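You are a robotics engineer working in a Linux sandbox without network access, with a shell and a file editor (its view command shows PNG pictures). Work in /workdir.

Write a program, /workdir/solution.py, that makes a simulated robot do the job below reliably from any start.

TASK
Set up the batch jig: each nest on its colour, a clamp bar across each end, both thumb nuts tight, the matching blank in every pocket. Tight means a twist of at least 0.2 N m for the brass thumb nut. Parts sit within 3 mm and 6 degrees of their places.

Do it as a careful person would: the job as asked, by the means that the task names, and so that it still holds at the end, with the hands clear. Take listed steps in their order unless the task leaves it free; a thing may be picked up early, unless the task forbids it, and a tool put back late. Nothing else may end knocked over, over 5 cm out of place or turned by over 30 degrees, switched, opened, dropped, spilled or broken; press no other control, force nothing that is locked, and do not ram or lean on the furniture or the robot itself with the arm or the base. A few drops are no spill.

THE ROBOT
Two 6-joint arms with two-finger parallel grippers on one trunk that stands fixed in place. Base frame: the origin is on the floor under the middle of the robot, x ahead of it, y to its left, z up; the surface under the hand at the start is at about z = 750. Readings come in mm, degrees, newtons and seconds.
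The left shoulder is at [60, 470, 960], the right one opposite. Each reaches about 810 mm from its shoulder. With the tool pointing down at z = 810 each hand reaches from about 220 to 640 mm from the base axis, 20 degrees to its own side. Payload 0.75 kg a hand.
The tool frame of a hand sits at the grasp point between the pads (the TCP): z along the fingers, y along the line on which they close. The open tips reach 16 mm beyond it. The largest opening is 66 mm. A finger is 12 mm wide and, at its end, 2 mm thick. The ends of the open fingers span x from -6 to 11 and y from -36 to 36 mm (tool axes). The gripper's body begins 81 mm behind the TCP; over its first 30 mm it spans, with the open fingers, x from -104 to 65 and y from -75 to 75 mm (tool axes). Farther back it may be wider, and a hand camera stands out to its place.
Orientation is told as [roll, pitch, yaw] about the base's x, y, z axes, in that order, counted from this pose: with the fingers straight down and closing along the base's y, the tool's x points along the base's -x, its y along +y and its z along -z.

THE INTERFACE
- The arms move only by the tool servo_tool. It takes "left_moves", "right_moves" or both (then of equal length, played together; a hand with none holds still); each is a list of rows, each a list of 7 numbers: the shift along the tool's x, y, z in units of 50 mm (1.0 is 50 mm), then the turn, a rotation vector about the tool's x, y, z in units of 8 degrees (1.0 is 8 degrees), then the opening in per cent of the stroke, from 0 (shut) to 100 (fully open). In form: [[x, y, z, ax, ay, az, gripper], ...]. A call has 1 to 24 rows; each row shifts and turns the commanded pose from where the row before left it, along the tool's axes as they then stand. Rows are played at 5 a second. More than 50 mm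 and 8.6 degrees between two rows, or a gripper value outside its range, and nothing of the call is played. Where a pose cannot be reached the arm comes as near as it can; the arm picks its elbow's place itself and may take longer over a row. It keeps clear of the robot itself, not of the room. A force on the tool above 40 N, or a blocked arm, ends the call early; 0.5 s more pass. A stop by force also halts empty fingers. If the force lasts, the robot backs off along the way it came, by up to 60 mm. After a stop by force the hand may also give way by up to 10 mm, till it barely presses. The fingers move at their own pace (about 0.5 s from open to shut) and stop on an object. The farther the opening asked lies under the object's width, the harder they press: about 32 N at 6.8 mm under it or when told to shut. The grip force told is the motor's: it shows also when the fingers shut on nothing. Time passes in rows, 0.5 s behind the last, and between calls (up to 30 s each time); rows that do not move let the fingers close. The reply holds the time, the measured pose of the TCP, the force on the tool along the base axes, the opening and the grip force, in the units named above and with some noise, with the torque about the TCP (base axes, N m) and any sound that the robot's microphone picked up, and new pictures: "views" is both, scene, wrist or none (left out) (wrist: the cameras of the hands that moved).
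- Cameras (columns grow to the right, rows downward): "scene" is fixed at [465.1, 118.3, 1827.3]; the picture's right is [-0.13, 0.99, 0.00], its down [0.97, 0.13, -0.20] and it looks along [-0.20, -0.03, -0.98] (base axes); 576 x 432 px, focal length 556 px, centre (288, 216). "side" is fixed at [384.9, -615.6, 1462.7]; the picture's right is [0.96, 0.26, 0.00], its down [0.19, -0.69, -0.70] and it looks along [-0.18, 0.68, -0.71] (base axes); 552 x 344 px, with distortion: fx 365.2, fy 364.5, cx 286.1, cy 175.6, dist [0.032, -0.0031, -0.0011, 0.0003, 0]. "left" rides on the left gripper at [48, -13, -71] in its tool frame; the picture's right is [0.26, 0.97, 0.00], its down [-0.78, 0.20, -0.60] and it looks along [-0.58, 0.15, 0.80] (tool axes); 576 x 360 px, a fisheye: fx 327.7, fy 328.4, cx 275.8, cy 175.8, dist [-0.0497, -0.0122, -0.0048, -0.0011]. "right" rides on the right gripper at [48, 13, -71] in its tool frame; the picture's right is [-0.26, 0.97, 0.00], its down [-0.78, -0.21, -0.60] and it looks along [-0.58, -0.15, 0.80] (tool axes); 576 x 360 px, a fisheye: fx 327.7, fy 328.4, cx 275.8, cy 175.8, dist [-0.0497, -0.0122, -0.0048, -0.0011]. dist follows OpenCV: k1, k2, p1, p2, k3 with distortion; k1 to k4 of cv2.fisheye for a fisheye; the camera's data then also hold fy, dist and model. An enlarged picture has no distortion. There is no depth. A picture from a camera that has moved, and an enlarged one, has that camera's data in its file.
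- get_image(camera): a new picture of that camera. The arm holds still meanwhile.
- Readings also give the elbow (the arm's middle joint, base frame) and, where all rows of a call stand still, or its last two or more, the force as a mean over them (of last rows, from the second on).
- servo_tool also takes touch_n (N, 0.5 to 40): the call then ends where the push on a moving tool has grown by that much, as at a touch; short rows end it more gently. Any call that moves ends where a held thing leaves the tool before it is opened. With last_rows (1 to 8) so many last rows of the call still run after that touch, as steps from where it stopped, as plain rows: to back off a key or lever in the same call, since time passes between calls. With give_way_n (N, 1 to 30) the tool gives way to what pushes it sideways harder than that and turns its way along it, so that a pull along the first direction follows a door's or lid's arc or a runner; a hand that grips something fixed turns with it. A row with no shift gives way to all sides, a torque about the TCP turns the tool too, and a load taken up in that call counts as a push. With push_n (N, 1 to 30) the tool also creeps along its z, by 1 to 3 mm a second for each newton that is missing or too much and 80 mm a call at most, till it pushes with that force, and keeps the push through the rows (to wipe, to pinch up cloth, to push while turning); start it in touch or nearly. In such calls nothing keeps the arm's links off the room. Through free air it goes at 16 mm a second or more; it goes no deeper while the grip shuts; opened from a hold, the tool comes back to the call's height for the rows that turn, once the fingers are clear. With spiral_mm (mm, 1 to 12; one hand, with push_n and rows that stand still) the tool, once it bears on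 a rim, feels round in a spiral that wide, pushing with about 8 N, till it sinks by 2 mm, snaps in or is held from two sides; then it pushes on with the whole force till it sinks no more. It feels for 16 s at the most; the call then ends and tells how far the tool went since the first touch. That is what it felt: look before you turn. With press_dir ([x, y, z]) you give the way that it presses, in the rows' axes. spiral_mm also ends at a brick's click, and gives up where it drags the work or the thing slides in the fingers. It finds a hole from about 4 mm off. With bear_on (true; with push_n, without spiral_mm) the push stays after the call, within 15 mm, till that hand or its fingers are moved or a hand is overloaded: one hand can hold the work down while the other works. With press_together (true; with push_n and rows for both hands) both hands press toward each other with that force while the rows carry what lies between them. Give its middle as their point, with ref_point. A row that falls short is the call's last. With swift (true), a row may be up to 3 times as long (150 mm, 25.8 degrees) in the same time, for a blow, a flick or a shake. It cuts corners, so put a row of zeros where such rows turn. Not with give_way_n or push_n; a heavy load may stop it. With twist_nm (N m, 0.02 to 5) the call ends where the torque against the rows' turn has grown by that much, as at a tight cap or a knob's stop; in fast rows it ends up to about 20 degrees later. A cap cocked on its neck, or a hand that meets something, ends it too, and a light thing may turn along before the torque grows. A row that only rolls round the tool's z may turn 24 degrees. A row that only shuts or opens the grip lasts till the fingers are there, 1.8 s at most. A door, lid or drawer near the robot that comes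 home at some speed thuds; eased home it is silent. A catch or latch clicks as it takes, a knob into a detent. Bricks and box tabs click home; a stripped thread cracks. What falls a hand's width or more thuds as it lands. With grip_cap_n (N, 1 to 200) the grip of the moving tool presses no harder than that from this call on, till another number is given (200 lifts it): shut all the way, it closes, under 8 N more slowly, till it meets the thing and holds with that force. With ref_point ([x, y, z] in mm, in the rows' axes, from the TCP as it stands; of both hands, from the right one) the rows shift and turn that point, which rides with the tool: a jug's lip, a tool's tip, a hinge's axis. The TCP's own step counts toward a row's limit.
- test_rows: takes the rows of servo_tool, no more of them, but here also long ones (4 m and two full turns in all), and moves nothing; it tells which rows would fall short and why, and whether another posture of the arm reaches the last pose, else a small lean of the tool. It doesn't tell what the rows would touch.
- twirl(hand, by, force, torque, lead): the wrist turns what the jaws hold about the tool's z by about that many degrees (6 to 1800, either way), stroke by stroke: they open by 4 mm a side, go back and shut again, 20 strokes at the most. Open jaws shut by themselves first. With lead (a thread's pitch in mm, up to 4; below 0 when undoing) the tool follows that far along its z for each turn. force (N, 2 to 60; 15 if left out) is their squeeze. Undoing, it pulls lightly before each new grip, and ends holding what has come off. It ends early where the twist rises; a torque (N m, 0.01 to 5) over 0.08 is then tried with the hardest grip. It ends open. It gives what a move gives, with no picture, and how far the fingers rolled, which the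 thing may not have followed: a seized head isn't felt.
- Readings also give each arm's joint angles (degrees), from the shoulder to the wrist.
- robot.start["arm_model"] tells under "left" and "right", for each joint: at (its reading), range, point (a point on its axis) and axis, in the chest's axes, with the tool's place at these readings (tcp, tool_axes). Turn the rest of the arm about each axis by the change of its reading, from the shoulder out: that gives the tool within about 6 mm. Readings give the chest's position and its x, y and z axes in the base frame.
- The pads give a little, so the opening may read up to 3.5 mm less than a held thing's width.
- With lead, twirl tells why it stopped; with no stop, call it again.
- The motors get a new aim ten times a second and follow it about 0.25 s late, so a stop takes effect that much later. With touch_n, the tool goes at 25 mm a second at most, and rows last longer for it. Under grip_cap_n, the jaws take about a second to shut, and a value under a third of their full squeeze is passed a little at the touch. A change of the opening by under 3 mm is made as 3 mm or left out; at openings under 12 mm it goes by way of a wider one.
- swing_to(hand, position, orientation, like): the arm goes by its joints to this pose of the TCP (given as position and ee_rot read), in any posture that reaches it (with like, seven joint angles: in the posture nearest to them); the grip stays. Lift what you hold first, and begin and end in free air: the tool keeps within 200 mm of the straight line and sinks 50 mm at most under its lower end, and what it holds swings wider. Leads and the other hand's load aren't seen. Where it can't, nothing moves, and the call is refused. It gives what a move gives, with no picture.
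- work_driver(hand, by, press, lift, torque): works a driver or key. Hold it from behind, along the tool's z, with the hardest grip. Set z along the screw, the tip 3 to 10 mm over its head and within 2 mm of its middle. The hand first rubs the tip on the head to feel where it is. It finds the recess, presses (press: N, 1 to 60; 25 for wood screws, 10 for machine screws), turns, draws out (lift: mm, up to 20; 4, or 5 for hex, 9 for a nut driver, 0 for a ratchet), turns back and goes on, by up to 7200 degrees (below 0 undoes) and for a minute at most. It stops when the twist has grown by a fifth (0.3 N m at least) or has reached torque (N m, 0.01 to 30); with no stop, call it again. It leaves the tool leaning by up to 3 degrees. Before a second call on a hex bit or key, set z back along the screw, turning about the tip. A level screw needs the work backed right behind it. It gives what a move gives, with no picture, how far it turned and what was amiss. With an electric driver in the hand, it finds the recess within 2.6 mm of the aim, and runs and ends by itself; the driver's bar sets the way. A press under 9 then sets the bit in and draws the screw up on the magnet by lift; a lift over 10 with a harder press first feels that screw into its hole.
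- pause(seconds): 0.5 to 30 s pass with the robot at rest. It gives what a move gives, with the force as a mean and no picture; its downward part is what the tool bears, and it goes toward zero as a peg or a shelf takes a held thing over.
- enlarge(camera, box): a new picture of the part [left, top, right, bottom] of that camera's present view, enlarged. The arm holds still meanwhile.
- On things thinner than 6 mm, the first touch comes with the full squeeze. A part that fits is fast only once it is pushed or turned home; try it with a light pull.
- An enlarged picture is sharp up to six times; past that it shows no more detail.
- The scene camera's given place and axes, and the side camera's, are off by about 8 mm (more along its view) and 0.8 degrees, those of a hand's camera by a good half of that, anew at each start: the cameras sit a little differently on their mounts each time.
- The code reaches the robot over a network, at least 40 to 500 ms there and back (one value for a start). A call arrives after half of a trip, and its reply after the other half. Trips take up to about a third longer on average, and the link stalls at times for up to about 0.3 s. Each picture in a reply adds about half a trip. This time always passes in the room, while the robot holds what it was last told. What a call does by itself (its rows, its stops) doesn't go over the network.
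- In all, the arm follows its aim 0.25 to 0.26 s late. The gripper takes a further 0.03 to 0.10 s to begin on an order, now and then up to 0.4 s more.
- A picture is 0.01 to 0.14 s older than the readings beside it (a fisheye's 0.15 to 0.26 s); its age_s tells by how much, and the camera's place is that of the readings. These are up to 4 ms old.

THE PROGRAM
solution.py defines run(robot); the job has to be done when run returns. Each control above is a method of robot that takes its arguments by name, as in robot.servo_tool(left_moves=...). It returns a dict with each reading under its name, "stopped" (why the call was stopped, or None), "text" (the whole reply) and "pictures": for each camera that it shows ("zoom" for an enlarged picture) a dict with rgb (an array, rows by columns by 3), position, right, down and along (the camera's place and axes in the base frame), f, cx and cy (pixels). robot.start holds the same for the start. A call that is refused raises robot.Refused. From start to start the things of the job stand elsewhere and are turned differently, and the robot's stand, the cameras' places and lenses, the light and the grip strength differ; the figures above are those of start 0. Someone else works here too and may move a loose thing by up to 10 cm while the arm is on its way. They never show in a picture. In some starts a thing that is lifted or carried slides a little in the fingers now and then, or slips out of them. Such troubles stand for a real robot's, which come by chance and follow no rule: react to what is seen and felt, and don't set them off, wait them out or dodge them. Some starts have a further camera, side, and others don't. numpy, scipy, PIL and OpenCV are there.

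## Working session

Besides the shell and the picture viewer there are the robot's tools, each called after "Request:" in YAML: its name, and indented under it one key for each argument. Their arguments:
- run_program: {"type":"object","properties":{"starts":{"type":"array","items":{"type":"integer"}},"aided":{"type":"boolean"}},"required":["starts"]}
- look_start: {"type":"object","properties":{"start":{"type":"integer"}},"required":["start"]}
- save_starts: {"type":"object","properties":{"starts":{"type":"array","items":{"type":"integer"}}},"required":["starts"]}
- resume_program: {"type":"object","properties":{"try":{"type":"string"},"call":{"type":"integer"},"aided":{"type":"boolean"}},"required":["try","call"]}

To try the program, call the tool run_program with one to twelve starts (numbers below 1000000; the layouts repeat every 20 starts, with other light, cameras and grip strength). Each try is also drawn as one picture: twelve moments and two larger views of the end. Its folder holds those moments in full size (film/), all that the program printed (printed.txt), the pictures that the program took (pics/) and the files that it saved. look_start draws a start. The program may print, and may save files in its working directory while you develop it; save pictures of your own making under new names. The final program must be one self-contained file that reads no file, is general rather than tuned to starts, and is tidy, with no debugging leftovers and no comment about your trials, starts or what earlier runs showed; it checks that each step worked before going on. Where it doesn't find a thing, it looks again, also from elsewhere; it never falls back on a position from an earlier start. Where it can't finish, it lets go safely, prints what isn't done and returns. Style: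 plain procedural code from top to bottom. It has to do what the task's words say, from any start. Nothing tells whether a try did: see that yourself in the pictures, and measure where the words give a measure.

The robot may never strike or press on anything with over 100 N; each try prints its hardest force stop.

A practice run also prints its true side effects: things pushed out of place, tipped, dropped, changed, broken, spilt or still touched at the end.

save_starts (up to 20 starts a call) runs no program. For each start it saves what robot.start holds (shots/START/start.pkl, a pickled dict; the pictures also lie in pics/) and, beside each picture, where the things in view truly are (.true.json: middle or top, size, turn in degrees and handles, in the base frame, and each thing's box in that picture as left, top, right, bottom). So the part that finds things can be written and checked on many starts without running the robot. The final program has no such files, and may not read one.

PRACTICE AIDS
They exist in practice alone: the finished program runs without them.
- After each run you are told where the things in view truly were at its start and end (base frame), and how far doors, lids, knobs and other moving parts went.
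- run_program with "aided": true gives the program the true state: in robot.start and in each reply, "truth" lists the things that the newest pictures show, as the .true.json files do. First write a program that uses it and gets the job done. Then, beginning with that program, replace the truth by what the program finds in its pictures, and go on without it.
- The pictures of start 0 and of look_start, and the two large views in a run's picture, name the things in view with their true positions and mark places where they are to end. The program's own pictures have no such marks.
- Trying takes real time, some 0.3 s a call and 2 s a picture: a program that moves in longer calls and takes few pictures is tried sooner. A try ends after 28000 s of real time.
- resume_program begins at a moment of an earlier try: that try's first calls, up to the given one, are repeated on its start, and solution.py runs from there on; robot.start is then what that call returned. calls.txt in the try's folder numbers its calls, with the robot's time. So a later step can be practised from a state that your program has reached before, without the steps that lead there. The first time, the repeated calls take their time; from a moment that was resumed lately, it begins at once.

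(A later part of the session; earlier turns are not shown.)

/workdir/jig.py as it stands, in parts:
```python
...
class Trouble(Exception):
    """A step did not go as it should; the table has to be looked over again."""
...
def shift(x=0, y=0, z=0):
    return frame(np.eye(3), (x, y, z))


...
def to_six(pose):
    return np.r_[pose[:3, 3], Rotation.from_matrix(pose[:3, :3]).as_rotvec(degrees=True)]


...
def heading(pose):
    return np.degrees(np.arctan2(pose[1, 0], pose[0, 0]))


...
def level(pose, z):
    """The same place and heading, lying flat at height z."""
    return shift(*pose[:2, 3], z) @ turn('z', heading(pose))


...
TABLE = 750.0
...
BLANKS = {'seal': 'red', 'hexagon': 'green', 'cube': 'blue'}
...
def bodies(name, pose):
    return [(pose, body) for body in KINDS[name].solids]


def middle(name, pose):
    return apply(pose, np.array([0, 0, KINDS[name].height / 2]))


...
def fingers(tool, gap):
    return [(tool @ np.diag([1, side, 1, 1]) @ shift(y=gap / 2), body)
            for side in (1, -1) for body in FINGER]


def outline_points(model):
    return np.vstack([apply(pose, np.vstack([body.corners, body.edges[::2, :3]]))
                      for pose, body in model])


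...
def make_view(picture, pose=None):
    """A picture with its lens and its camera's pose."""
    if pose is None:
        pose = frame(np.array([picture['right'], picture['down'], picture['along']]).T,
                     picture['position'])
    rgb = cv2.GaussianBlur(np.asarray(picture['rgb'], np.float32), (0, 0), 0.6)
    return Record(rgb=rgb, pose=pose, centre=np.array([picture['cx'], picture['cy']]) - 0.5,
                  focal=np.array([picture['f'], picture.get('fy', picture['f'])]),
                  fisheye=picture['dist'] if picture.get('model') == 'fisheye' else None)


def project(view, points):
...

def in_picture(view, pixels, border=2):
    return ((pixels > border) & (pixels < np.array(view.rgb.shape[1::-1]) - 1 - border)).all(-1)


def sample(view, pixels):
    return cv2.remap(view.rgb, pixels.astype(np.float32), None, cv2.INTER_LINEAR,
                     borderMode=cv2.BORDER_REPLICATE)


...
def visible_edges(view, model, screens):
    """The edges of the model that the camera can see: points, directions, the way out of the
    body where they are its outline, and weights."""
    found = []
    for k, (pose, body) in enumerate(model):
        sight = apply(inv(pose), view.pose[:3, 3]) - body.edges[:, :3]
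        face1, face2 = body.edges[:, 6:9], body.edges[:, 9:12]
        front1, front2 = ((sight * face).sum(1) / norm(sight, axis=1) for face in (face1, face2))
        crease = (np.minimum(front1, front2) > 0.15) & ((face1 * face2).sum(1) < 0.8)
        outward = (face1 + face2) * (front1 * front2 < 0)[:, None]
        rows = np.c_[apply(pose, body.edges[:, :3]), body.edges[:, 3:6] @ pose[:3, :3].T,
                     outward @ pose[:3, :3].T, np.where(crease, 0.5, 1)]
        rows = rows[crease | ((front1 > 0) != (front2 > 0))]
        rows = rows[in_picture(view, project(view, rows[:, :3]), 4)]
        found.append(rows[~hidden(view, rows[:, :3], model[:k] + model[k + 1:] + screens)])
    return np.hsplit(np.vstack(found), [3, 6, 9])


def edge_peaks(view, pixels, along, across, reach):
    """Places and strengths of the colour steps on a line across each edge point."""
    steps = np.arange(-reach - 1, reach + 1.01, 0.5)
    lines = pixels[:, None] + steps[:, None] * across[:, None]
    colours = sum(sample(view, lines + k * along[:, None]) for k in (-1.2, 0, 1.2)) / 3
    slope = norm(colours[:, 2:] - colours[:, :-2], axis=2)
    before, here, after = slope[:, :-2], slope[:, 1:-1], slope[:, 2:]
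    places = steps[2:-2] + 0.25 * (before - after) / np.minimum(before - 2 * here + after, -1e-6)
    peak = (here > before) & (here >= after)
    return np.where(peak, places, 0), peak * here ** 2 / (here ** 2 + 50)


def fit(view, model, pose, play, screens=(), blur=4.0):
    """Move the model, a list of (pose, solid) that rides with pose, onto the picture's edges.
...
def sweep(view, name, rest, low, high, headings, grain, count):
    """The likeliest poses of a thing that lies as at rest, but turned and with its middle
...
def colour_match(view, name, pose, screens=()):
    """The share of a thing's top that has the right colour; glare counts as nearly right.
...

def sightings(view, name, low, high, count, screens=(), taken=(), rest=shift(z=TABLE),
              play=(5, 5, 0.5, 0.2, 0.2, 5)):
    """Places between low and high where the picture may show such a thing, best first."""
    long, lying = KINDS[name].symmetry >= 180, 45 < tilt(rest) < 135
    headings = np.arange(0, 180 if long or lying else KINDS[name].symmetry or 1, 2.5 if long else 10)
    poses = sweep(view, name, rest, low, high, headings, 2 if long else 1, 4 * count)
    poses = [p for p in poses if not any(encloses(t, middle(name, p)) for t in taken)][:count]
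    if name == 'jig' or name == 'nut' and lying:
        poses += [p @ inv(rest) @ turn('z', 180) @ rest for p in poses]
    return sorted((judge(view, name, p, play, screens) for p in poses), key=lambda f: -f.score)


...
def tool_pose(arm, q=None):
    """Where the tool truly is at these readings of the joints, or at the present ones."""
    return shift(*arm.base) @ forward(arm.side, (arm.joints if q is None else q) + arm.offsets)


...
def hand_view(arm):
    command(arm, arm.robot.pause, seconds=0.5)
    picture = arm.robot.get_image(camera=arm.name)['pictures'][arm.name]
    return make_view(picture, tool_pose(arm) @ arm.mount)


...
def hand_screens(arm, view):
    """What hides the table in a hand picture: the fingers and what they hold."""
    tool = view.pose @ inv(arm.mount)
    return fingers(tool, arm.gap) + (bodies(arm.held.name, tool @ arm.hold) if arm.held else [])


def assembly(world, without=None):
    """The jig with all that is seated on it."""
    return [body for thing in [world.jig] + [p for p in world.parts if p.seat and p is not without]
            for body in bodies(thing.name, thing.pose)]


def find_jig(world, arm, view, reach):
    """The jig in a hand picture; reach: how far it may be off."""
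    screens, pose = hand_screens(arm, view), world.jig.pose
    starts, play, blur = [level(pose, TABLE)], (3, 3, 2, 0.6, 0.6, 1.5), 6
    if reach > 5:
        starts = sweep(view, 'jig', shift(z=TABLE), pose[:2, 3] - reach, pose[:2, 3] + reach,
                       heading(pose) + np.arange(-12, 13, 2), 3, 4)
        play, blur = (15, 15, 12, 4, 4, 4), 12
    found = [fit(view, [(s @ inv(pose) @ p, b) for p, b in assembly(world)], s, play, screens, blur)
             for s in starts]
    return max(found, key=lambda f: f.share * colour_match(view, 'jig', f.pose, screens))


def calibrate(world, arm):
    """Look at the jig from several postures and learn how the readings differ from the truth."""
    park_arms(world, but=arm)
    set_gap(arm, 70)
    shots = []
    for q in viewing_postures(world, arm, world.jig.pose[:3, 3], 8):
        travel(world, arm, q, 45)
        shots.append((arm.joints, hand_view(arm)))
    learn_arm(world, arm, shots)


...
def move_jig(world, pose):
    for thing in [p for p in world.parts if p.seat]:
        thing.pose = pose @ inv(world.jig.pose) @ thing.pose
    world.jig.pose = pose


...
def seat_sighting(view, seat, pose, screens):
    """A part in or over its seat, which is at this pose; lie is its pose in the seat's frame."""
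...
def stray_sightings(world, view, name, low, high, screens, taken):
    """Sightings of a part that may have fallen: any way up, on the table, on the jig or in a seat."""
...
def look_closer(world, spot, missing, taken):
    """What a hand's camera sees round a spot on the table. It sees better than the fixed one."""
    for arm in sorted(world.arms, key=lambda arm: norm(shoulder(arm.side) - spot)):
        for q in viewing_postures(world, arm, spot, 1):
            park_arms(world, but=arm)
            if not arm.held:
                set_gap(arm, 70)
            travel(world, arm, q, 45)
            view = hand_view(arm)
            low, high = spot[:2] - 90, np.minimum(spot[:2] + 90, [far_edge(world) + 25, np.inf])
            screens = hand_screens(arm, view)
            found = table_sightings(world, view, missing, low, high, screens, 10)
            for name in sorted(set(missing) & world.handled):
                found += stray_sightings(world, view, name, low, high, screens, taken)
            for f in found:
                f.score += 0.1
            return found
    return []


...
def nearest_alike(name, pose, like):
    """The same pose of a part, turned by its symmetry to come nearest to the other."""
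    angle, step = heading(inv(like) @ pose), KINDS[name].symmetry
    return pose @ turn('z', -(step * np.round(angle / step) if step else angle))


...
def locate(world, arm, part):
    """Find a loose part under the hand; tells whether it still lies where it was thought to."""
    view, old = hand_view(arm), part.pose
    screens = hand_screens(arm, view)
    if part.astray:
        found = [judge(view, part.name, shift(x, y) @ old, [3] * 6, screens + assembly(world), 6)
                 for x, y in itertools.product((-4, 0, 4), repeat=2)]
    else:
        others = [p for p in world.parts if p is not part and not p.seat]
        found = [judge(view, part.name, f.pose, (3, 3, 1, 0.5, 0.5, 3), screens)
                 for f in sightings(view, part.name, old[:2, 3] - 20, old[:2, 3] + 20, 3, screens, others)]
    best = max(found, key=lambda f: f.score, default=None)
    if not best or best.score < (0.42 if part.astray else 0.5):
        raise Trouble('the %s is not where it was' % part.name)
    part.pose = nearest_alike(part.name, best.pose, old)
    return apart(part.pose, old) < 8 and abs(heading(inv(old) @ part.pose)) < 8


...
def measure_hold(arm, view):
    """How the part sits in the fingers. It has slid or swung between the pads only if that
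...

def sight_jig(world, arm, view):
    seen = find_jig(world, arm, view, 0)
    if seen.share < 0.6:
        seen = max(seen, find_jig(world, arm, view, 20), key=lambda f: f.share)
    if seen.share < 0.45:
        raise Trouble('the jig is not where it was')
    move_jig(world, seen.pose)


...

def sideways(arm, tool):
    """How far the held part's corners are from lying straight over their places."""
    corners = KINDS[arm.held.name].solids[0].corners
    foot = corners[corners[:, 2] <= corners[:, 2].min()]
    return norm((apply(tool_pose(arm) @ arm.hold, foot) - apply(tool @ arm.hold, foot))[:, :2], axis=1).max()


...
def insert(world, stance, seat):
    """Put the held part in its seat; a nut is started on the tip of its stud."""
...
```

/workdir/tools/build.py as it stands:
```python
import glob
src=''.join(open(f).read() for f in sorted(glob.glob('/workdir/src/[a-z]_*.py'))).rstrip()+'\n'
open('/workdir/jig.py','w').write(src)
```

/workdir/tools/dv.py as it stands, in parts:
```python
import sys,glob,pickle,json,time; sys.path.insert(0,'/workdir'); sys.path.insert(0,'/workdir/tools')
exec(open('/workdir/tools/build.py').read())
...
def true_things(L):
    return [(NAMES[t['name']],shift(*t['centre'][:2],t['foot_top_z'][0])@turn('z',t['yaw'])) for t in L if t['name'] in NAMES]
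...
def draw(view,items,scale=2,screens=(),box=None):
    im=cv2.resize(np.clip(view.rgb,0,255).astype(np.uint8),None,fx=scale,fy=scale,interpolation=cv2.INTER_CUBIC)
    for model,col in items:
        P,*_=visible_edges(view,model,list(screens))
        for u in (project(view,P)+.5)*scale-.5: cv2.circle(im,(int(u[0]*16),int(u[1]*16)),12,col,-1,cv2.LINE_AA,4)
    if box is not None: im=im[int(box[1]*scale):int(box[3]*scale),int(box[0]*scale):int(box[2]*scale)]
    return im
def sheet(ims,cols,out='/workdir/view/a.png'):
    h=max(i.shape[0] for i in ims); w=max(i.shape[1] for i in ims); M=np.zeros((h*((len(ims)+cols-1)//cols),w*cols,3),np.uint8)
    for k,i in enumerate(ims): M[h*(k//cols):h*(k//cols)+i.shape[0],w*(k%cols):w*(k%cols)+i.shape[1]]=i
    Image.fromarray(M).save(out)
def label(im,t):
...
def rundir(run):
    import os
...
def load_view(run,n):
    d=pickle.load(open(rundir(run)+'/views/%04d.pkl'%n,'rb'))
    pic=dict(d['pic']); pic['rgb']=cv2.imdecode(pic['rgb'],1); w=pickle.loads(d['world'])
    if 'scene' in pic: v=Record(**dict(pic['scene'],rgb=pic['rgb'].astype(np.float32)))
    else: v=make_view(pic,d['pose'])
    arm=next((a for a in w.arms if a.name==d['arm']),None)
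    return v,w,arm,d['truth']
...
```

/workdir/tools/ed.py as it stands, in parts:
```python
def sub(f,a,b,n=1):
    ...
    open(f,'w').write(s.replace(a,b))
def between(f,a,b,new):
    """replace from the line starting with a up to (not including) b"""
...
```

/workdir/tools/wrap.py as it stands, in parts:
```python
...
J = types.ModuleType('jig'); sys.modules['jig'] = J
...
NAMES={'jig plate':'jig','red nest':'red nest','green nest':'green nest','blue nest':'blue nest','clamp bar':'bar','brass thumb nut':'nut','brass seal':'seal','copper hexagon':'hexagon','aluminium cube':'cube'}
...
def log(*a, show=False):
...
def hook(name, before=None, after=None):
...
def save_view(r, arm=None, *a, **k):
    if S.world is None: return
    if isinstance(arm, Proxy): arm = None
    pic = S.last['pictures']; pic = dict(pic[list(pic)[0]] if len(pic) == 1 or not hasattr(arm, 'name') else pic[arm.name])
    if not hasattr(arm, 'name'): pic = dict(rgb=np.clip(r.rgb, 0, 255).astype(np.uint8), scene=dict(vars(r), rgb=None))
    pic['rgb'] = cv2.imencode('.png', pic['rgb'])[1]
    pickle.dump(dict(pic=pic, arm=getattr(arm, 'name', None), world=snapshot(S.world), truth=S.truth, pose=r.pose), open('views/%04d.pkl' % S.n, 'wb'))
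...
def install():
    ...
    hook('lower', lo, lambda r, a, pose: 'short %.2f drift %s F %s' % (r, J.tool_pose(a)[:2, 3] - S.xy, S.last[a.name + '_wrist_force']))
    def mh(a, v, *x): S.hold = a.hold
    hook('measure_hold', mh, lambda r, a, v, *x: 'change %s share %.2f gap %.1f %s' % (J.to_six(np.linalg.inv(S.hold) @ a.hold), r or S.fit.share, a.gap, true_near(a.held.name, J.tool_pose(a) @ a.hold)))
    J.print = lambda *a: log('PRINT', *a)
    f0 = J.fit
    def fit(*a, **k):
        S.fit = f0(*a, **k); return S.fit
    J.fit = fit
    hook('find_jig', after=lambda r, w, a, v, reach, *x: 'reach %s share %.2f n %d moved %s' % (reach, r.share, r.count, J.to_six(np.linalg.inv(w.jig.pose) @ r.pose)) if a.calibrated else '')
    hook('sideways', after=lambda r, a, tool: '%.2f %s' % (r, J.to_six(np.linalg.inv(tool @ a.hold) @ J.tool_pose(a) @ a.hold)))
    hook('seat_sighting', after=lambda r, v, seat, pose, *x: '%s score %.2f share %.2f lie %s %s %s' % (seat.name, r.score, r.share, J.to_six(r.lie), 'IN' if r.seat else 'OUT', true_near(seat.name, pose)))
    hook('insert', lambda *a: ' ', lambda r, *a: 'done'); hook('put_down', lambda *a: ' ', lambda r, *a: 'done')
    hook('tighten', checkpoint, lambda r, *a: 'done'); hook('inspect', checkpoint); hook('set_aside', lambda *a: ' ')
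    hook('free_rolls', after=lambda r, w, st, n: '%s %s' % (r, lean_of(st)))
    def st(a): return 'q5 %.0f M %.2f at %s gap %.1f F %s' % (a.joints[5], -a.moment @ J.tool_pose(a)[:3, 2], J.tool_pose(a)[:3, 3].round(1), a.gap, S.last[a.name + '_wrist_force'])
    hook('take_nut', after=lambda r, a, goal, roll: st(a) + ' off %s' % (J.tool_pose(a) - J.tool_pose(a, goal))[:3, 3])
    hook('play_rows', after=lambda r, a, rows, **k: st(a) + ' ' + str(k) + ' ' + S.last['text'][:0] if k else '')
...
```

```bash
cd /workdir; cp -r src dev/src_031; cp jig.py dev/jig_031.py; grep -n "hand_screens\|screens" src/[d-j]*.py | cut -c1-170
```

```text
src/e_calibrate.py:64:def hand_screens(arm, view):
src/e_calibrate.py:78:    screens, pose = hand_screens(arm, view), world.jig.pose
src/e_calibrate.py:84:    found = [fit(view, [(s @ inv(pose) @ p, b) for p, b in assembly(world)], s, play, screens, blur)
src/e_calibrate.py:86:    return max(found, key=lambda f: f.share * colour_match(view, 'jig', f.pose, screens))
src/f_survey.py:59:def table_sightings(world, view, wanted, low, high, screens=(), count=40):
src/f_survey.py:62:    found = [f for name in sorted(set(long)) for f in sightings(view, name, low, high, 5, screens, [world.jig])]
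src/f_survey.py:65:                    for f in sightings(view, name, low, high, count, screens, taken)]
src/f_survey.py:68:def seat_sighting(view, seat, pose, screens):
src/f_survey.py:70:    best = max((judge(view, seat.name, pose @ shift(z=z), (1, 1, 1.5, 1, 1, 1.5), screens)
src/f_survey.py:79:def stray_sightings(world, view, name, low, high, screens, taken):
src/f_survey.py:81:    screens = screens + assembly(world)
src/f_survey.py:83:             for f in sightings(view, name, low, high, 3, screens, taken, shift(z=TABLE + z) @ rest, [5] * 6)]
src/f_survey.py:90:            found.append(seat_sighting(view, seat, pose, screens))
src/f_survey.py:105:            screens = hand_screens(arm, view)
src/f_survey.py:106:            found = table_sightings(world, view, missing, low, high, screens, 10)
src/f_survey.py:108:                found += stray_sightings(world, view, name, low, high, screens, taken)
src/h_handle.py:6:    screens = hand_screens(arm, view)
src/h_handle.py:8:        found = [judge(view, part.name, shift(x, y) @ old, [3] * 6, screens + assembly(world), 6)
src/h_handle.py:12:        found = [judge(view, part.name, f.pose, (3, 3, 1, 0.5, 0.5, 3), screens)
src/h_handle.py:13:                 for f in sightings(view, part.name, old[:2, 3] - 20, old[:2, 3] + 20, 3, screens, others)]
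src/i_seat.py:21:               hand_screens(arm, view) + assembly(world, nest.part), 2)
src/i_seat.py:54:                         hand_screens(arm, view) + assembly(world, part))
src/j_job.py:35:        seen = [seat_sighting(view, seat, seat.part.pose, hand_screens(arm, view) + assembly(world, seat.part))
```

```bash
cd /workdir; cat > /tmp/e.py <<'E'
import sys; sys.path.insert(0,'/workdir/tools')
from ed import *
sub('c_vision.py','''    """A picture with its lens and its camera's pose."""''','''    """A picture with its lens and its camera's pose; clear marks the pixels that may be used."""''')
sub('c_vision.py','''    return Record(rgb=rgb, pose=pose, centre=np.array([picture['cx'], picture['cy']]) - 0.5,
''','''    return Record(rgb=rgb, pose=pose, clear=np.pad(np.ones(np.array(rgb.shape[:2]) - 6, np.uint8), 3),
                  centre=np.array([picture['cx'], picture['cy']]) - 0.5,
''')
between('c_vision.py','def in_picture(','def sample(','''def in_sight(view, pixels):
    columns, rows = np.moveaxis(np.clip(pixels.round(), 0, np.array(view.clear.shape[::-1]) - 1).astype(int), -1, 0)
    return view.clear[rows, columns] > 0


def blank_out(view, model):
    """The view without the pixels that show these near things, whose edges would mislead."""
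    clear = view.clear.copy()
    for part in model:
        outline = cv2.convexHull(project(view, outline_points([part])).round().astype(np.int32))
        cv2.fillConvexPoly(clear, outline, 0)
        cv2.polylines(clear, [outline], True, 0, 5)
    return Record(**dict(vars(view), clear=clear))


''')
sub('c_vision.py','in_picture(view, project(view, rows[:, :3]), 4)','in_sight(view, project(view, rows[:, :3]))')
sub('c_vision.py','in_picture','in_sight',0)
sub('c_vision.py','    peak = (here > before) & (here >= after)\n','    peak = (here > before) & (here >= after) & in_sight(view, lines[:, 2:-2])\n')
between('e_calibrate.py','def hand_screens(','def assembly(','''def past_hand(arm, view):
    """A hand picture without the fingers and what they hold."""
    tool = view.pose @ inv(arm.mount)
    return blank_out(view, fingers(tool, arm.gap) + (bodies(arm.held.name, tool @ arm.hold) if arm.held else []))


''')
between('e_calibrate.py','def find_jig(','def calibrate(','''def find_jig(world, view, reach):
    """The jig in a hand picture; reach: how far it may be off."""
    pose = world.jig.pose
    starts, play, blur = [level(pose, TABLE)], (3, 3, 2, 0.6, 0.6, 1.5), 6
    if reach > 5:
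        starts = sweep(view, 'jig', shift(z=TABLE), pose[:2, 3] - reach, pose[:2, 3] + reach,
                       heading(pose) + np.arange(-12, 13, 2), 3, 4)
        play, blur = (15, 15, 12, 4, 4, 4), 12
    found = [fit(view, [(s @ inv(pose) @ p, b) for p, b in assembly(world)], s, play, blur=blur) for s in starts]
    return max(found, key=lambda f: f.share * colour_match(view, 'jig', f.pose))


''')
sub('e_calibrate.py','find_jig(world, arm, view, reach)','find_jig(world, past_hand(arm, view), reach)')
sub('f_survey.py','low, high, screens=(), count=40):','low, high, count=40):')
sub('f_survey.py','5, screens, [world.jig])','5, [world.jig])')
sub('f_survey.py','count, screens, taken)]','count, taken)]')
sub('c_vision.py','count, screens=(), taken=(), rest=shift(z=TABLE),\n              play=(5, 5, 0.5, 0.2, 0.2, 5)):','count, taken=(), rest=shift(z=TABLE),\n              play=(5, 5, 0.5, 0.2, 0.2, 5), screens=()):')
sub('f_survey.py','def stray_sightings(world, view, name, low, high, screens, taken):','def stray_sightings(world, view, name, low, high, taken):')
sub('f_survey.py','screens = screens + assembly(world)','screens = assembly(world)')
sub('f_survey.py','3, screens, taken, shift(z=TABLE + z) @ rest, [5] * 6)]','3, taken, shift(z=TABLE + z) @ rest, [5] * 6, screens)]')
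sub('f_survey.py','            view = hand_view(arm)\n','            view = past_hand(arm, hand_view(arm))\n')
sub('f_survey.py','            screens = hand_screens(arm, view)\n','')
sub('f_survey.py','low, high, screens, 10)','low, high, 10)')
sub('f_survey.py','low, high, screens, taken)','low, high, taken)')
sub('h_handle.py','''    view, old = hand_view(arm), part.pose
    screens = hand_screens(arm, view)
''','''    view, old = past_hand(arm, hand_view(arm)), part.pose
''')
sub('h_handle.py','screens + assembly(world), 6)','assembly(world), 6)')
sub('h_handle.py','0.5, 0.5, 3), screens)','0.5, 0.5, 3))')
sub('h_handle.py','3, screens, others)]','3, others)]')
between('i_seat.py','def sight_jig(','def sideways(','''def sight_jig(world, view):
    seen = find_jig(world, view, 0)
    if seen.share < 0.6:
        seen = max(seen, find_jig(world, view, 20), key=lambda f: f.share)
    if seen.share < 0.45:
        raise Trouble('the jig is not where it was')
    move_jig(world, seen.pose)


def seat_pose(world, view, seat):
    """Where the seat is by this picture. A pocket goes with its nest, which has some play."""
    sight_jig(world, view)
    pose = world.jig.pose @ seat.pose
    if seat.name not in BLANKS:
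        return pose
    nest = next(s for s in world.seats if 'nest' in s.name and abs(s.pose[1, 3] - seat.pose[1, 3]) < 1)
    drawn = world.jig.pose @ nest.pose
    seen = fit(view, bodies(nest.name, drawn), drawn, (0.6, 0.6, 0.3, 0.1, 0.1, 0.4), assembly(world, nest.part), 2)
    return seen.pose @ inv(drawn) @ pose


def aim(world, arm, seat, like):
    """The tool's pose that has the held part in its seat, by a new picture."""
    view = hand_view(arm)
    measure_hold(arm, view)
    return nearest_alike(seat.name, seat_pose(world, past_hand(arm, view), seat), like) @ inv(arm.hold)


''')
sub('i_seat.py','''    view = hand_view(arm)
    seen = seat_sighting(view, seat, seat_pose(world, arm, view, seat),
                         hand_screens(arm, view) + assembly(world, part))
''','''    view = past_hand(arm, hand_view(arm))
    seen = seat_sighting(view, seat, seat_pose(world, view, seat), assembly(world, part))
''')
sub('j_job.py','''        view = hand_view(arm)
        sight_jig(world, arm, view)
        seen = [seat_sighting(view, seat, seat.part.pose, hand_screens(arm, view) + assembly(world, seat.part))
                for seat in doubted]
''','''        view = past_hand(arm, hand_view(arm))
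        sight_jig(world, view)
        seen = [seat_sighting(view, seat, seat.part.pose, assembly(world, seat.part)) for seat in doubted]
''')
sub('/workdir/tools/wrap.py',"hook('find_jig', after=lambda r, w, a, v, reach, *x:","hook('find_jig', after=lambda r, w, v, reach, *x:")
sub('/workdir/tools/wrap.py',"if a.calibrated else '')","if all(a.calibrated for a in w.arms) else '')")
sub('/workdir/tools/wrap.py',"scene=dict(vars(r), rgb=None))","scene=dict(vars(r), rgb=None, clear=None))")
sub('/workdir/tools/dv.py',"v=Record(**dict(pic['scene'],rgb=pic['rgb'].astype(np.float32)))","v=Record(**dict(pic['scene'],rgb=pic['rgb'].astype(np.float32),clear=np.pad(np.ones(np.array(pic['rgb'].shape[:2])-6,np.uint8),3)))")
E
python /tmp/e.py; python tools/build.py; grep -n "in_picture\|hand_screens" jig.py
cat > tools/an51.py <<'E'
# old against new vision in all aim views: seat seen relative to the held part, against the truth
from dv import *
import importlib.util, re
sp=importlib.util.spec_from_file_location('old','/workdir/dev/jig_031.py'); O=importlib.util.module_from_spec(sp); sp.loader.exec_module(O)
out=[]
for run in sys.argv[2:]:
    L=open(rundir(run)+'/log.txt').read().split('\n'); seat_xy=None; first=True
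    for l in L:
        m=re.search(r'plan -> (.*) SEAT \[\s*(\S+)\s+(\S+)\]',l)
        if m: name,seat_xy=m[1],(float(m[2]),float(m[3])); k=0
        if 'measure_hold ->' in l and seat_xy:
            n=int(l.split()[0]); res=[]
            for mod in (O,J):
                try: v,w,arm,truth=load_view(run,n)
                except FileNotFoundError: break
                if not arm.held or arm.held.name!=name: break
                if getattr(arm,'taken',None) is None: arm.taken=arm.hold
                seat=min((s for s in w.seats if s.name==name),key=lambda s:norm(s.pose[:2,3]-seat_xy))
                try:
                    J.measure_hold(arm,v)
                    if mod is O: f=O.find_jig(w,arm,v,0); p=O.seat_pose(w,arm,v,seat)
                    else: v=past_hand(arm,v); f=find_jig(w,v,0); p=seat_pose(w,v,seat)
                    res.append((p,f.share,f.count))
                except (O.Trouble,Trouble) as e: res.append((np.full((4,4),np.nan),0,0))
            if len(res)==2:
                T=[t for t in truth if NAMES.get(t['name'])==name]; held=tool_pose(arm)@arm.hold
                t=min(T,key=lambda t:np.hypot(*(np.array(t['centre'][:2])-held[:2,3]))) if T else None
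                jt=[t for t in true_things(truth) if t[0]=='jig']
                true=(np.array(t['centre'][:2])-(jt[0][1]@seat.pose)[:2,3]) if t and jt else np.full(2,np.nan)
                out.append(dict(run=run,n=n,k=k,name=name,res=res,held=middle(name,held),true=true)); k+=1
pickle.dump(out,open(sys.argv[1],'wb'))
E
(python tools/an51.py view/m1.pkl 031_start18 031_start2 031_start5 031_start13 030_start13 030_start18 029_start5 029_start11 & python tools/an51.py view/m2.pkl 029_start12 029_start13 029_start14 029_start15 029_start16 029_start17 029_start18 029_start19 ; wait) 2>&1 | tail
```

```text
Still running in the background as job /tmp/bash_jobs.1000/48855ea04027 (pid 8214).
```

```bash
cd /workdir; ls -la view/m?.pkl; ps aux | grep an51 | head; nproc; env | grep -i thread
```

```text
-rw-r--r-- 1 agent agent 136966 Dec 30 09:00 view/m1.pkl
agent     8449  0.0  0.0   4320  2620 ?        S    09:18   0:00 grep an51
2
```

```bash
cd /workdir; cat > tools/an52.py <<'E'
from dv import *
D=sum((pickle.load(open(f,'rb')) for f in sys.argv[1:]),[])
print(len(D))
# consistency between consecutive views
for i,lab in enumerate(('old','new')):
    for grp in ('nest','bar','nut','blank'):
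        d=[];sh=[]
        for a,b in zip(D,D[1:]):
            g='blank' if b['name'] in BLANKS else b['name'].split()[-1]
            if g==grp and b['k']>0 and a['run']==b['run']:
                d.append(norm((a['res'][i][0]-b['res'][i][0])[:2,3])); sh.append(b['res'][i][1])
        d=np.array(d); print(lab,grp,len(d),'nan',np.isnan(d).sum(),np.nanpercentile(d,[50,90,97,100]),'share',np.percentile(sh,[0,3,10,50]))
for d in D:
    o,n=d['res']; df=norm((o[0]-n[0])[:2,3])
    if not df<0.7: print(d['run'],d['n'],d['k'],d['name'],'old',(d['held']-o[0][:3,3])[:2],'%.2f'%o[1],'new',(d['held']-n[0][:3,3])[:2],'%.2f %d'%n[1:],'true',d['true'])
E
python tools/an52.py view/m1.pkl
```

```text
271
old nest 36 nan 0 [0.24 0.55 0.98 1.09] share [0.77 0.78 0.83 0.92]
old bar 5 nan 0 [0.28 0.83 0.9  0.93] share [0.73 0.75 0.78 0.9 ]
old nut 7 nan 0 [0.23 0.32 0.34 0.35] share [0.72 0.72 0.72 0.74]
old blank 173 nan 1 [0.25 0.59 3.77 5.75] share [0.   0.58 0.67 0.72]
new nest 36 nan 0 [0.25 0.65 0.99 2.88] share [0.78 0.78 0.84 0.91]
new bar 5 nan 0 [0.26 0.7  0.71 0.71] share [0.74 0.75 0.78 0.9 ]
new nut 7 nan 0 [0.19 0.31 0.34 0.35] share [0.71 0.72 0.72 0.74]
new blank 173 nan 0 [0.24 0.53 1.37 8.78] share [0.28 0.57 0.66 0.73]
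031_start18 159 2 seal old [ 0.06 -6.11] 0.63 new [-0.17 -1.56] 0.64 292 true [ 0. -3.]
031_start18 163 3 seal old [-0.65 -3.12] 0.61 new [-0.76  4.44] 0.68 292 true [0. 3.]
031_start18 169 4 seal old [0.23 5.58] 0.68 new [0.21 8.42] 0.72 292 true [1. 7.]
031_start18 191 8 seal old [ 0.09 -5.39] 0.69 new [-0.01  0.15] 0.73 289 true [ 0. -1.]
031_start2 83 0 red nest old [1.77 0.63] 0.95 new [ 1.01 -0.58] 0.97 98 true [ 2. -1.]
030_start13 84 0 red nest old [ 2.75 -2.21] 0.97 new [0.95 0.26] 0.91 158 true [ 3. -2.]
029_start5 134 1 green nest old [-0.1  1.4] 0.97 new [-0.14  0.19] 0.98 94 true [0. 0.]
029_start5 142 2 green nest old [ 0.38 -0.59] 0.98 new [ 0.34 -1.71] 0.98 95 true [ 0. -2.]
029_start5 148 3 green nest old [ 0.41 -0.79] 0.97 new [ 0.32 -2.35] 0.98 93 true [ 0. -2.]
029_start5 154 4 green nest old [0.63 1.65] 0.97 new [ 0.52 -0.23] 0.98 94 true [0. 0.]
029_start5 1282 3 cube old [-0.41  9.9 ] 0.58 new [-2.4   9.48] 0.47 711 true [-1.36 -9.03]
029_start5 1326 8 cube old [nan nan] 0.00 new [ 1.   10.69] 0.28 642 true [ -2.9  -12.18]
```

```bash
cd /workdir; cat > tools/an49.py <<'E'
from dv import *
ims=[]
for a in sys.argv[1:]:
    if '_' in a: run=a; continue
    n=int(a)
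    v,w,arm,truth=load_view(run,n)
    if arm.held:
        if getattr(arm,'taken',None) is None: arm.taken=arm.hold
        measure_hold(arm,v)
    v=past_hand(arm,v); f=find_jig(w,v,0)
    print(n,f.share,f.count,np.sqrt(np.diag(f.spread)),to_six(inv(w.jig.pose)@f.pose))
    move_jig(w,f.pose); v.rgb=v.rgb*(0.6+0.4*v.clear[...,None])
    ims.append(label(draw(v,[(assembly(w),(255,0,255))],1.5),str(n)))
sheet(ims,2)
E
python tools/an49.py 031_start2 83 030_start13 84 029_start5 134 1282; sed -n '/^1239/,/^1330/p' runs/029_start5/log.txt | cut -c1-200
```

```text
83 0.974672142989086 98 [0.94 0.36 0.86 0.44 0.35 0.13] [ 0.15  0.1   0.45 -0.13  0.08 -0.02]
84 0.9068895609004967 158 [0.52 0.11 0.19 0.24 0.24 0.19] [ 1.9   1.77 -3.41  1.26  0.01 -0.03]
134 0.9835772072910901 94 [2.   0.2  0.31 0.22 0.25 0.22] [-0.63  0.12 -0.47 -0.23 -0.04  0.06]
1282 0.4688652918367037 711 [0.11 0.09 0.04 0.03 0.03 0.06] [-0.1   1.85 -0.57  0.31 -0.24 -1.98]
1239 1689.5   find_jig -> reach 0 share 0.66 n 748 moved [ 0.28 -0.05  0.63  0.16 -0.86  0.06] 
1239 1689.5   seat_sighting -> nut score 0.76 share 0.78 lie [ 0.75  0.1   1.22 -0.17  0.46  0.18] IN true [535.0, -46.0] z784.0 yaw 62.0 tilt 0 
1239 1689.5 tighten -> done (73 calls 0.8s)
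1239 1689.5 plan  
1239 1689.5 plan -> cube SEAT [47.  0.] cost 7.79 | ('right', 40, 0) q [ 36.  63.  47.  37.  53. -75.] 
1239 1689.5 pick cube [415.5  -8.9 750. ] h-12.8 t0.0 ('right', 40, 0) q [ 67.  54.  67. -51.  60. 103.]
1246 1702.6   locate -> True [417.5  -8.5 751.3] h-12.5 t0.7 true [415.0, -17.0] z750.0 yaw -13.0 tilt 0 
1249 1706.7   approach -> miss [ 0.05  0.32 -0.24 -0.27 -0.19  0.1 ] 
1250 1707.8   lower -> short -2.59 drift [-1.17 -2.4 ] F [0.4, -1.3, 1.1] 
1253 1711.4 pick -> True gap 22.8 (14 calls 0.2s)
1253 1711.4 insert  
1255 1713.7       REFUSED swing_to {'hand': 'right', 'position': [532.9, -10.4, 898.3], 'orientation': [-5.3, -37.3, 95.3], 'like': [36.0, 53.8, 0.0, 42.5, 32.3, 61.9, -67.5]} it found no way there; n
1260 1721.0   measure_hold -> change [ 0.6  -0.14  0.3  -0.13 -0.06  0.54] share 0.90 gap 22.8 true [536.0, -7.0] z820.0 yaw 90.0 tilt 1 
1261 1721.0   find_jig -> reach 0 share 0.73 n 906 moved [-0.76 -0.32  0.54 -0.83  0.31  0.15] 
1266 1728.1   approach -> miss [-0.67  0.34 -0.35  0.05 -0.09 -0.04] 
1268 1729.4   measure_hold -> change [ 4.23  0.01  1.06  0.37 12.53 -2.52] share 0.66 gap 22.8 true [537.0, -9.0] z778.0 yaw 89.0 tilt 1 
1269 1729.4   find_jig -> reach 0 share 0.59 n 1028 moved [ 0.02  0.23  0.18  0.21 -0.11 -0.4 ] 
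1269 1729.4   find_jig -> reach 20 share 0.24 n 1081 moved [-15.23   4.26  -2.32   3.02  -1.37   3.74] 
1269 1729.4   sideways -> 4.93 [ 4.   -0.09 14.41  0.6  12.38 -2.66] 
1271 1734.6   approach -> miss [ 0.58  0.23 -0.3  -0.18  0.47  0.06] 
1273 1736.1   measure_hold -> change [ 6.21 -2.    2.23  0.11  5.58 -1.51] share 0.58 gap 22.8 true [536.0, -16.0] z774.0 yaw 91.0 tilt 12 
1274 1736.1   find_jig -> reach 0 share 0.63 n 842 moved [ 0.15 -0.53 -0.5  -0.11 -0.05  0.34] 
1274 1736.1   sideways -> 6.42 [ 5.58 -1.77 16.33 -0.1   5.97 -1.84] 
1280 1744.9   approach -> miss [-5.91  1.31  0.72 -0.46 -0.52 -0.04] 
1282 1746.3   measure_hold -> change [ 6.09  0.49  7.54 -1.14 -3.58 -0.54] share 0.57 gap 23.0 true [533.0, -19.0] z774.0 yaw 94.0 tilt 18 
1283 1746.3   find_jig -> reach 0 share 0.58 n 858 moved [ 0.9  -0.89  0.03 -0.   -0.07 -0.62] 
1283 1746.3   find_jig -> reach 20 share 0.24 n 885 moved [-5.8  -9.59  0.26  2.27 -0.42 12.37] 
1283 1746.3   sideways -> 11.91 [11.59  0.85 26.24 -0.67 -4.24  0.39] 
1289 1755.4   approach -> miss [-13.03   3.7    1.64  -0.67  -0.71  -0.91] 
1291 1756.7   measure_hold -> change [ 0.67 -1.03 -2.52 -0.97 -5.45 -2.94] share 0.61 gap 23.0 true [529.0, -22.0] z774.0 yaw 94.0 tilt 14 
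1292 1756.7   find_jig -> reach 0 share 0.62 n 865 moved [ 2.51 -1.75 -0.38 -0.04  0.05 -1.1 ] 
1292 1756.7   sideways -> 11.58 [11.18  1.54 22.   -1.1  -6.1  -0.49] 
1298 1765.3   approach -> miss [-6.19  3.07  2.01 -0.26 -0.24 -0.48] 
1300 1766.7   measure_hold -> change [ 0.79 -1.6  -1.43 -0.11  1.87  0.9 ] share 0.77 gap 23.0 true [527.0, -27.0] z774.0 yaw 95.0 tilt 2 
1301 1766.7   find_jig -> reach 0 share 0.59 n 877 moved [ 2.92 -0.47  0.06  0.11  0.01 -0.41] 
1301 1766.7   find_jig -> reach 20 share 0.59 n 877 moved [ 2.91 -0.46  0.05  0.12  0.01 -0.42] 
1301 1766.7   sideways -> 9.70 [ 9.    1.4  16.33 -0.11  1.29  1.93] 
1302 1770.4   lower -> short 9.84 drift [-0.33 -0.34] F [-3.6, 4.9, 26.6] 
1303 1787.5     play_rows -> q5 -92 M 0.06 at [532.8 -29.4 799.6] gap 23.0 F [-2.1, 2.5, 7.7] {'push_n': 4, 'spiral_mm': 3, 'press_dir': [0.784138070957123, -0.02762596090232001, 0.619971202524654]}  
1303 1787.5   feel_for_pocket -> moved [1.89 9.17 0.  ] 
1304 1788.8   lower -> short 9.87 drift [-0.62  1.95] F [-19.1, -5.2, 29.3] 
1308 1792.3   measure_hold -> change [-0.79 -0.91  2.47 -0.52 -1.04 -1.28] share 0.65 gap 23.0 true [528.0, -25.0] z774.0 yaw 93.0 tilt 1 
1309 1792.3   find_jig -> reach 0 share 0.58 n 742 moved [ 0.01 -0.08  0.09  0.01 -0.01 -0.1 ] 
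1309 1792.3   find_jig -> reach 20 share 0.58 n 742 moved [ 0.02 -0.07  0.09  0.01 -0.01 -0.11] 
1315 1801.8   approach -> miss [-5.71  2.89  1.13 -0.44 -0.14 -0.46] 
1317 1803.2   measure_hold -> change [ 2.86 -0.51 -1.14  2.05  0.75  0.86] share 0.59 gap 23.0 true [524.0, -31.0] z774.0 yaw 95.0 tilt 2 
1318 1803.2   find_jig -> reach 0 share 0.57 n 857 moved [ 3.55 -1.   -0.   -0.01  0.04 -0.41] 
1318 1803.2   find_jig -> reach 20 share 0.28 n 853 moved [  7.42 -11.87   0.54  -0.65   0.01   5.16] 
1318 1803.2   sideways -> 11.24 [10.64  1.32 16.9   2.    0.45  1.78] 
1324 1812.9   approach -> miss [-3.31  1.64  0.27 -0.29 -0.07  0.  ] 
1326 1814.3   measure_hold -> change [ 8.86  1.76 -1.31  0.23  7.58 -1.33] share 0.65 gap 23.0 true [522.0, -39.0] z774.0 yaw 93.0 tilt 0 
1327 1814.3   find_jig -> reach 0 share 0.38 n 752 moved [ 5.99 -1.11 -0.53 -0.23  0.26 -0.05] 
1327 1814.3   find_jig -> reach 20 share 0.24 n 662 moved [ 9.13 20.34  0.04 -1.83  0.05  5.24] 
1327 1814.3   TROUBLE in insert : the jig is not where it was
1327 1814.3 PRINT Looking again: the jig is not where it was
1331 1821.4 survey  
1347 1840.5   look_closer -> [ 494.96 -239.36  750.  ] ['hexagon 0.72 [ 497. -239.]'] 
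1347 1840.5 survey -> jig [528.9   4.3 750. ] h-94.5 t0.0 true [527.0, -3.0] z750.0 yaw -94.0 tilt 0
      cube [  0.   0. 750.] h0.0 t0.0
      cube [ 440.2 -267.5  750. ] h54.2 t0.0
      hexagon [397.4 -91.7 750. ] h41.9 t0.0
      seal [ 468.4 -169.5  750. ] h2.3 t0.0
      seal [ 548.1 -184.   750. ] h-1.3 t0.0
      hexagon [ 584.5 -479.5  750. ] h23.4 t0.0
      cube [414.3  64.  750. ] h79.3 t0.0
      seal [417.2 149.7 750. ] h-5.6 t0.0
      hexagon [ 497.3 -238.7  750. ] h-3.4 t0.0 (16 calls 4.2s)
1347 1840.5 set_aside  
1347 1840.5   put_down  
1357 1853.8     approach -> miss [  0.06 -21.47  27.21   2.61   0.94   0.42] 
1358 1854.9     lower -> short -12.14 drift [1.66 1.66] F [-8.7, -10.5, 27.8] 
1359 1856.0     lower -> short -7.38 drift [0.15 0.51] F [-9.4, -11.8, 29.8] 
1360 1857.0     lower -> short -4.39 drift [0.74 0.56] F [-9.3, -12.5, 31.6] 
1361 1858.1     lower -> short -1.43 drift [0.44 0.74] F [-10.0, -12.7, 34.0] 
1361 1858.1     TROUBLE in put_down : the cube finds no ground
1361 1858.1 PRINT Looking again: the cube finds no ground
1365 1863.2 survey  
1378 1868.5 survey -> jig [528.9   4.3 750. ] h-94.5 t0.0 true [527.0, -3.0] z750.0 yaw -94.0 tilt 0
      cube [  0.   0. 750.] h0.0 t0.0
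      cube [ 440.2 -267.5  750. ] h54.2 t0.0
      hexagon [397.4 -91.7 750. ] h42.0 t0.0
      seal [ 468.4 -169.5  750. ] h3.1 t0.0
      seal [ 548.1 -184.   750. ] h-0.3 t0.0
      hexagon [ 584.5 -479.5  750. ] h23.3 t0.0
      cube [414.3  64.  750. ] h79.2 t0.0
      hexagon [ 494.9 -239.4  750. ] h-5.8 t0.0
      seal [417.1 149.7 750. ] h-5.4 t0.0 (13 calls 4.9s)
1378 1868.5 set_aside  
1378 1868.5   put_down  
1385 1889.1     approach -> miss [ 2.24 -2.07  3.14  0.26  0.07 -0.02] 
1386 1890.2     lower -> short -3.60 drift [-0.25  0.35] F [-1.4, -3.6, 1.4] 
1387 1891.3     lower -> short -3.58 drift [-0.07  0.43] F [-0.9, -4.0, 1.4] 
1388 1892.3     lower -> short -2.95 drift [0.02 0.16] F [-1.3, -3.9, 1.3] 
1389 1893.4     lower -> short -1.46 drift [0.32 0.16] F [-1.8, -3.9, 2.7] 
1389 1893.4     TROUBLE in put_down : the cube finds no ground
1389 1893.4 PRINT Looking again: the cube finds no ground
1393 1898.5 survey  
1406 1903.7 survey -> jig [528.9   4.3 750. ] h-94.5 t0.0 true [527.0, -3.0] z750.0 yaw -94.0 tilt 0
      cube [  0.   0. 750.] h0.0 t0.0
      cube [ 440.2 -267.5  750. ] h54.2 t0.0
      hexagon [397.4 -91.7 750. ] h41.9 t0.0
      seal [ 468.5 -169.3  750. ] h0.2 t0.0
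      seal [ 548.1 -184.   750. ] h-1.3 t0.0
      hexagon [ 584.5 -479.5  750. ] h23.4 t0.0
      cube [414.3  64.  750. ] h79.5 t0.0
      hexagon [ 495.  -239.3  750. ] h-6.0 t0.0
      seal [417.2 149.7 750. ] h-7.5 t0.0 (13 calls 4.7s)
1406 1903.7 set_aside  
1406 1903.7   put_down  
1408 1917.9     approach -> miss [ 0.53 -0.7   0.34  0.27 -0.02 -0.1 ] 
1409 1919.0     lower -> short -0.62 drift [-0.2  0.7] F [-1.3, -4.6, 1.8] 
1410 1920.1     lower -> short -0.51 drift [ 0.3  -0.38] F [-2.0, -3.3, 1.1] 
1411 1921.2     lower -> short -0.60 drift [-0.09  0.26] F [-2.2, -3.4, 0.5] 
1412 1922.3     lower -> short -0.58 drift [0.31 0.05] F [-1.9, -4.4, 1.6] 
1412 1922.3     TROUBLE in put_down : the cube finds no ground
1412 1922.3 PRINT Looking again: the cube finds no ground
1416 1927.4 survey  
1429 1932.7 survey -> jig [528.9   4.3 750. ] h-94.5 t0.0 true [527.0, -3.0] z750.0 yaw -94.0 tilt 0
      cube [  0.   0. 750.] h0.0 t0.0
      cube [ 440.2 -267.5  750. ] h54.2 t0.0
      hexagon [397.4 -91.7 750. ] h41.9 t0.0
      seal [ 468.4 -169.5  750. ] h1.6 t0.0
      seal [ 548.1 -184.   750. ] h-0.7 t0.0
      hexagon [ 584.5 -479.5  750. ] h23.3 t0.0
      cube [414.3  64.  750. ] h79.5 t0.0
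      seal [417.2 149.7 750. ] h-3.9 t0.0
      hexagon [ 495.  -239.4  750. ] h52.2 t0.0 (13 calls 4.5s)
1429 1932.7 set_aside  
1429 1932.7   put_down  
1431 1946.8     approach -> miss [ 0.69 -0.19  0.07  0.21 -0.01  0.04] 
1432 1948.0     lower -> short -0.35 drift [-0.13  0.21] F [-1.5, -3.6, 1.3] 
1433 1949.1     lower -> short -0.52 drift [0.43 0.63] F [-0.7, -4.5, 1.4] 
1434 1950.2     lower -> short 0.38 drift [-0.17  0.44] F [-1.7, -3.5, 0.5] 
1435 1951.3     lower -> short 0.40 drift [-0.19 -0.36] F [-1.9, -3.6, -0.1] 
1435 1951.3     TROUBLE in put_down : the cube finds no ground
1435 1951.3 PRINT Looking again: the cube finds no ground
1439 1956.2 survey  
1452 1961.6 survey -> jig [528.9   4.3 750. ] h-94.5 t0.0 true [527.0, -3.0] z750.0 yaw -94.0 tilt 0
      cube [  0.   0. 750.] h0.0 t0.0
      cube [ 440.2 -267.5  750. ] h54.2 t0.0
      hexagon [397.4 -91.7 750. ] h41.9 t0.0
      seal [ 468.4 -169.5  750. ] h1.6 t0.0
      seal [ 548.2 -184.1  750. ] h2.5 t0.0
      hexagon [ 584.5 -479.5  750. ] h23.4 t0.0
      cube [414.4  64.  750. ] h79.7 t0.0
      hexagon [ 495.  -239.3  750. ] h-5.7 t0.0
      seal [417.2 149.7 750. ] h-7.0 t0.0 (13 calls 4.7s)
1452 1961.6 set_aside  
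1452 1961.6   put_down  
1454 1976.1     approach -> miss [-0.52  0.39 -0.8  -0.29 -0.09  0.27] 
1455 1977.2     lower -> short -0.18 drift [0.12 0.17] F [-1.6, -4.0, 1.7] 
1456 1978.3     lower -> short 0.33 drift [-0.27 -0.  ] F [-1.0, -3.1, 1.3] 
1457 1979.4     lower -> short -0.15 drift [-0.08  0.14] F [-1.7, -3.9, 1.9] 
1458 1980.5     lower -> short 0.46 drift [ 0.1  -0.24] F [-1.2, -3.0, 1.0] 
1458 1980.5     TROUBLE in put_down : the cube finds no ground
1458 1980.5 PRINT Looking again: the cube finds no ground
1462 1985.7 survey  
1478 2004.8   look_closer -> [ 495.02 -239.32  750.  ] [] 
1482 2009.7   look_closer -> [ 440.5 -280.6  750. ] [] 
1487 2015.9   look_closer -> [ 565.5 -280.6  750. ] [] 
1491 2020.6   look_closer -> [ 440.5 -160.6  750. ] ['hexagon 0.91 [399. -90.]'] 
1495 2025.9   look_closer -> [ 565.5 -160.6  750. ] [] 
1499 2031.7   look_closer -> [ 440.5 -400.6  750. ] [] 
1502 2035.7   look_closer -> [ 565.5 -400.6  750. ] [] 
1506 2040.9   look_closer -> [440.5 -40.6 750. ] ['hexagon 0.75 [400. -92.]'] 
1510 2046.0   look_closer -> [565.5 -40.6 750. ] [] 
1515 2053.0   look_closer -> [ 440.5 -520.6  750. ] [] 
1518 2056.8   look_closer -> [ 565.5 -520.6  750. ] [] 
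1522 2064.3   look_closer -> [440.5  79.4 750. ] [] 
1525 2069.8   look_closer -> [434.34  15.46 750.03] [] 
1528 2075.3   look_closer -> [565.5  79.4 750. ] [] 
1531 2079.4   look_closer -> [440.5 199.4 750. ] [] 
1534 2083.5   look_closer -> [565.5 199.4 750. ] [] 
1537 2087.8   look_closer -> [440.5 319.4 750. ] [] 
1540 2091.3   look_closer -> [456.15 268.13 749.98] [] 
1543 2095.0   look_closer -> [565.5 319.4 750. ] [] 
1546 2098.4   look_closer -> [580.08 269.12 750.03] [] 
1549 2102.9   look_closer -> [440.5 439.4 750. ] [] 
1552 2106.8   look_closer -> [565.5 439.4 750. ] [] 
1552 2106.8 survey -> jig [528.9   4.3 750. ] h-94.5 t0.0 true [527.0, -3.0] z750.0 yaw -94.0 tilt 0
      cube [  0.   0. 750.] h0.0 t0.0
      cube [ 440.2 -267.5  750. ] h54.2 t0.0
      hexagon [397.4 -91.7 750. ] h42.0 t0.0
      seal [ 468.4 -169.4  750. ] h1.7 t0.0
      seal [ 548. -184.  750.] h-0.1 t0.0
      hexagon [ 584.5 -479.5  750. ] h23.3 t0.0
      cube [414.3  64.  750. ] h79.4 t0.0
      seal [417.2 149.7 750. ] h-4.6 t0.0 (90 calls 9.9s)
1552 2106.8 set_aside  
1553 2110.4   put_down  
1555 2114.6     approach -> miss [ 0.5  -0.65 -0.   -0.02  0.28 -0.11] 
1556 2115.7     lower -> short -0.17 drift [0.47 1.27] F [-1.4, -3.6, 0.6] 
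1557 2116.8     lower -> short -0.25 drift [ 0.02 -0.32] F [-1.5, -4.5, 0.8] 
1558 2117.9     lower -> short 0.06 drift [-0.08  0.46] F [-1.2, -3.6, 0.8] 
1559 2119.0     lower -> short -0.73 drift [ 0.   -0.26] F [-0.4, -3.6, 0.9] 
1559 2119.0     TROUBLE in put_down : the cube finds no ground
1559 2119.0 PRINT Looking again: the cube finds no ground
1563 2124.1 survey  
1576 2129.4 survey -> jig [528.9   4.3 750. ] h-94.5 t0.0 true [527.0, -3.0] z750.0 yaw -94.0 tilt 0
      cube [  0.   0. 750.] h0.0 t0.0
      cube [ 440.2 -267.5  750. ] h54.2 t0.0
      hexagon [397.4 -91.7 750. ] h41.9 t0.0
      seal [ 468.4 -169.4  750. ] h3.0 t0.0
      cube [414.4  64.  750. ] h79.5 t0.0
      seal [ 548.2 -184.2  750. ] h-0.8 t0.0
      hexagon [ 584.5 -479.5  750. ] h23.3 t0.0
      hexagon [ 495.  -239.3  750. ] h-5.7 t0.0
      seal [417.2 149.7 750. ] h-9.7 t0.0 (13 calls 4.6s)
1576 2129.4 set_aside  
1576 2129.4   put_down  
1578 2143.8     approach -> miss [ 0.15 -0.94  0.25  0.07 -0.13 -0.31] 
1579 2144.9     lower -> short -0.23 drift [-0.12  0.82] F [-1.3, -3.8, 0.9] 
1580 2146.0     lower -> short -0.21 drift [0.32 0.23] F [-2.6, -3.4, 1.5] 
1581 2147.1     lower -> short -0.39 drift [ 0.11 -0.05] F [-2.4, -3.8, 0.9] 
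1582 2148.3     lower -> short 0.02 drift [ 0.01 -0.04] F [-2.3, -3.8, 1.0] 
1582 2148.3     TROUBLE in put_down : the cube finds no ground
1582 2148.3 PRINT Looking again: the cube finds no ground
1586 2153.3 set_aside  
1586 2153.3   put_down  
1588 2155.8         REFUSED swing_to {'hand': 'right', 'position': [406.1, -5.5, 879.6], 'orientation': [-5.2, -38.7, 97.6], 'like': [44.5, 34.2, 0.0, 83.5, 42.7, 40.8, -79.0]} it found no way there; 
1592 2162.8     approach -> miss [-0.6   1.11  0.77 -0.04  0.22 -0.44] 
1593 2163.9     lower -> short -1.71 drift [-0.47 -1.21] F [-0.1, -0.3, 0.8] 
1594 2165.0     lower -> short -2.46 drift [-0.3  -0.47] F [-0.7, -0.9, 1.2] 
1595 2166.1     lower -> short -1.89 drift [ 0.24 -0.05] F [-1.2, -0.3, 0.6] 
1596 2167.2     lower -> short -1.62 drift [ 0.08 -0.27] F [-0.9, -0.9, 2.2] 
1596 2167.2     TROUBLE in put_down : the cube finds no ground
1596 2167.2 PRINT While clearing up: the cube finds no ground
1599 2172.4 PRINT Not done: seal, seal, seal, hexagon, hexagon, hexagon, cube, cube, cube
1599 2172.4 END done 7/16 real 4037s cpu 128s
```

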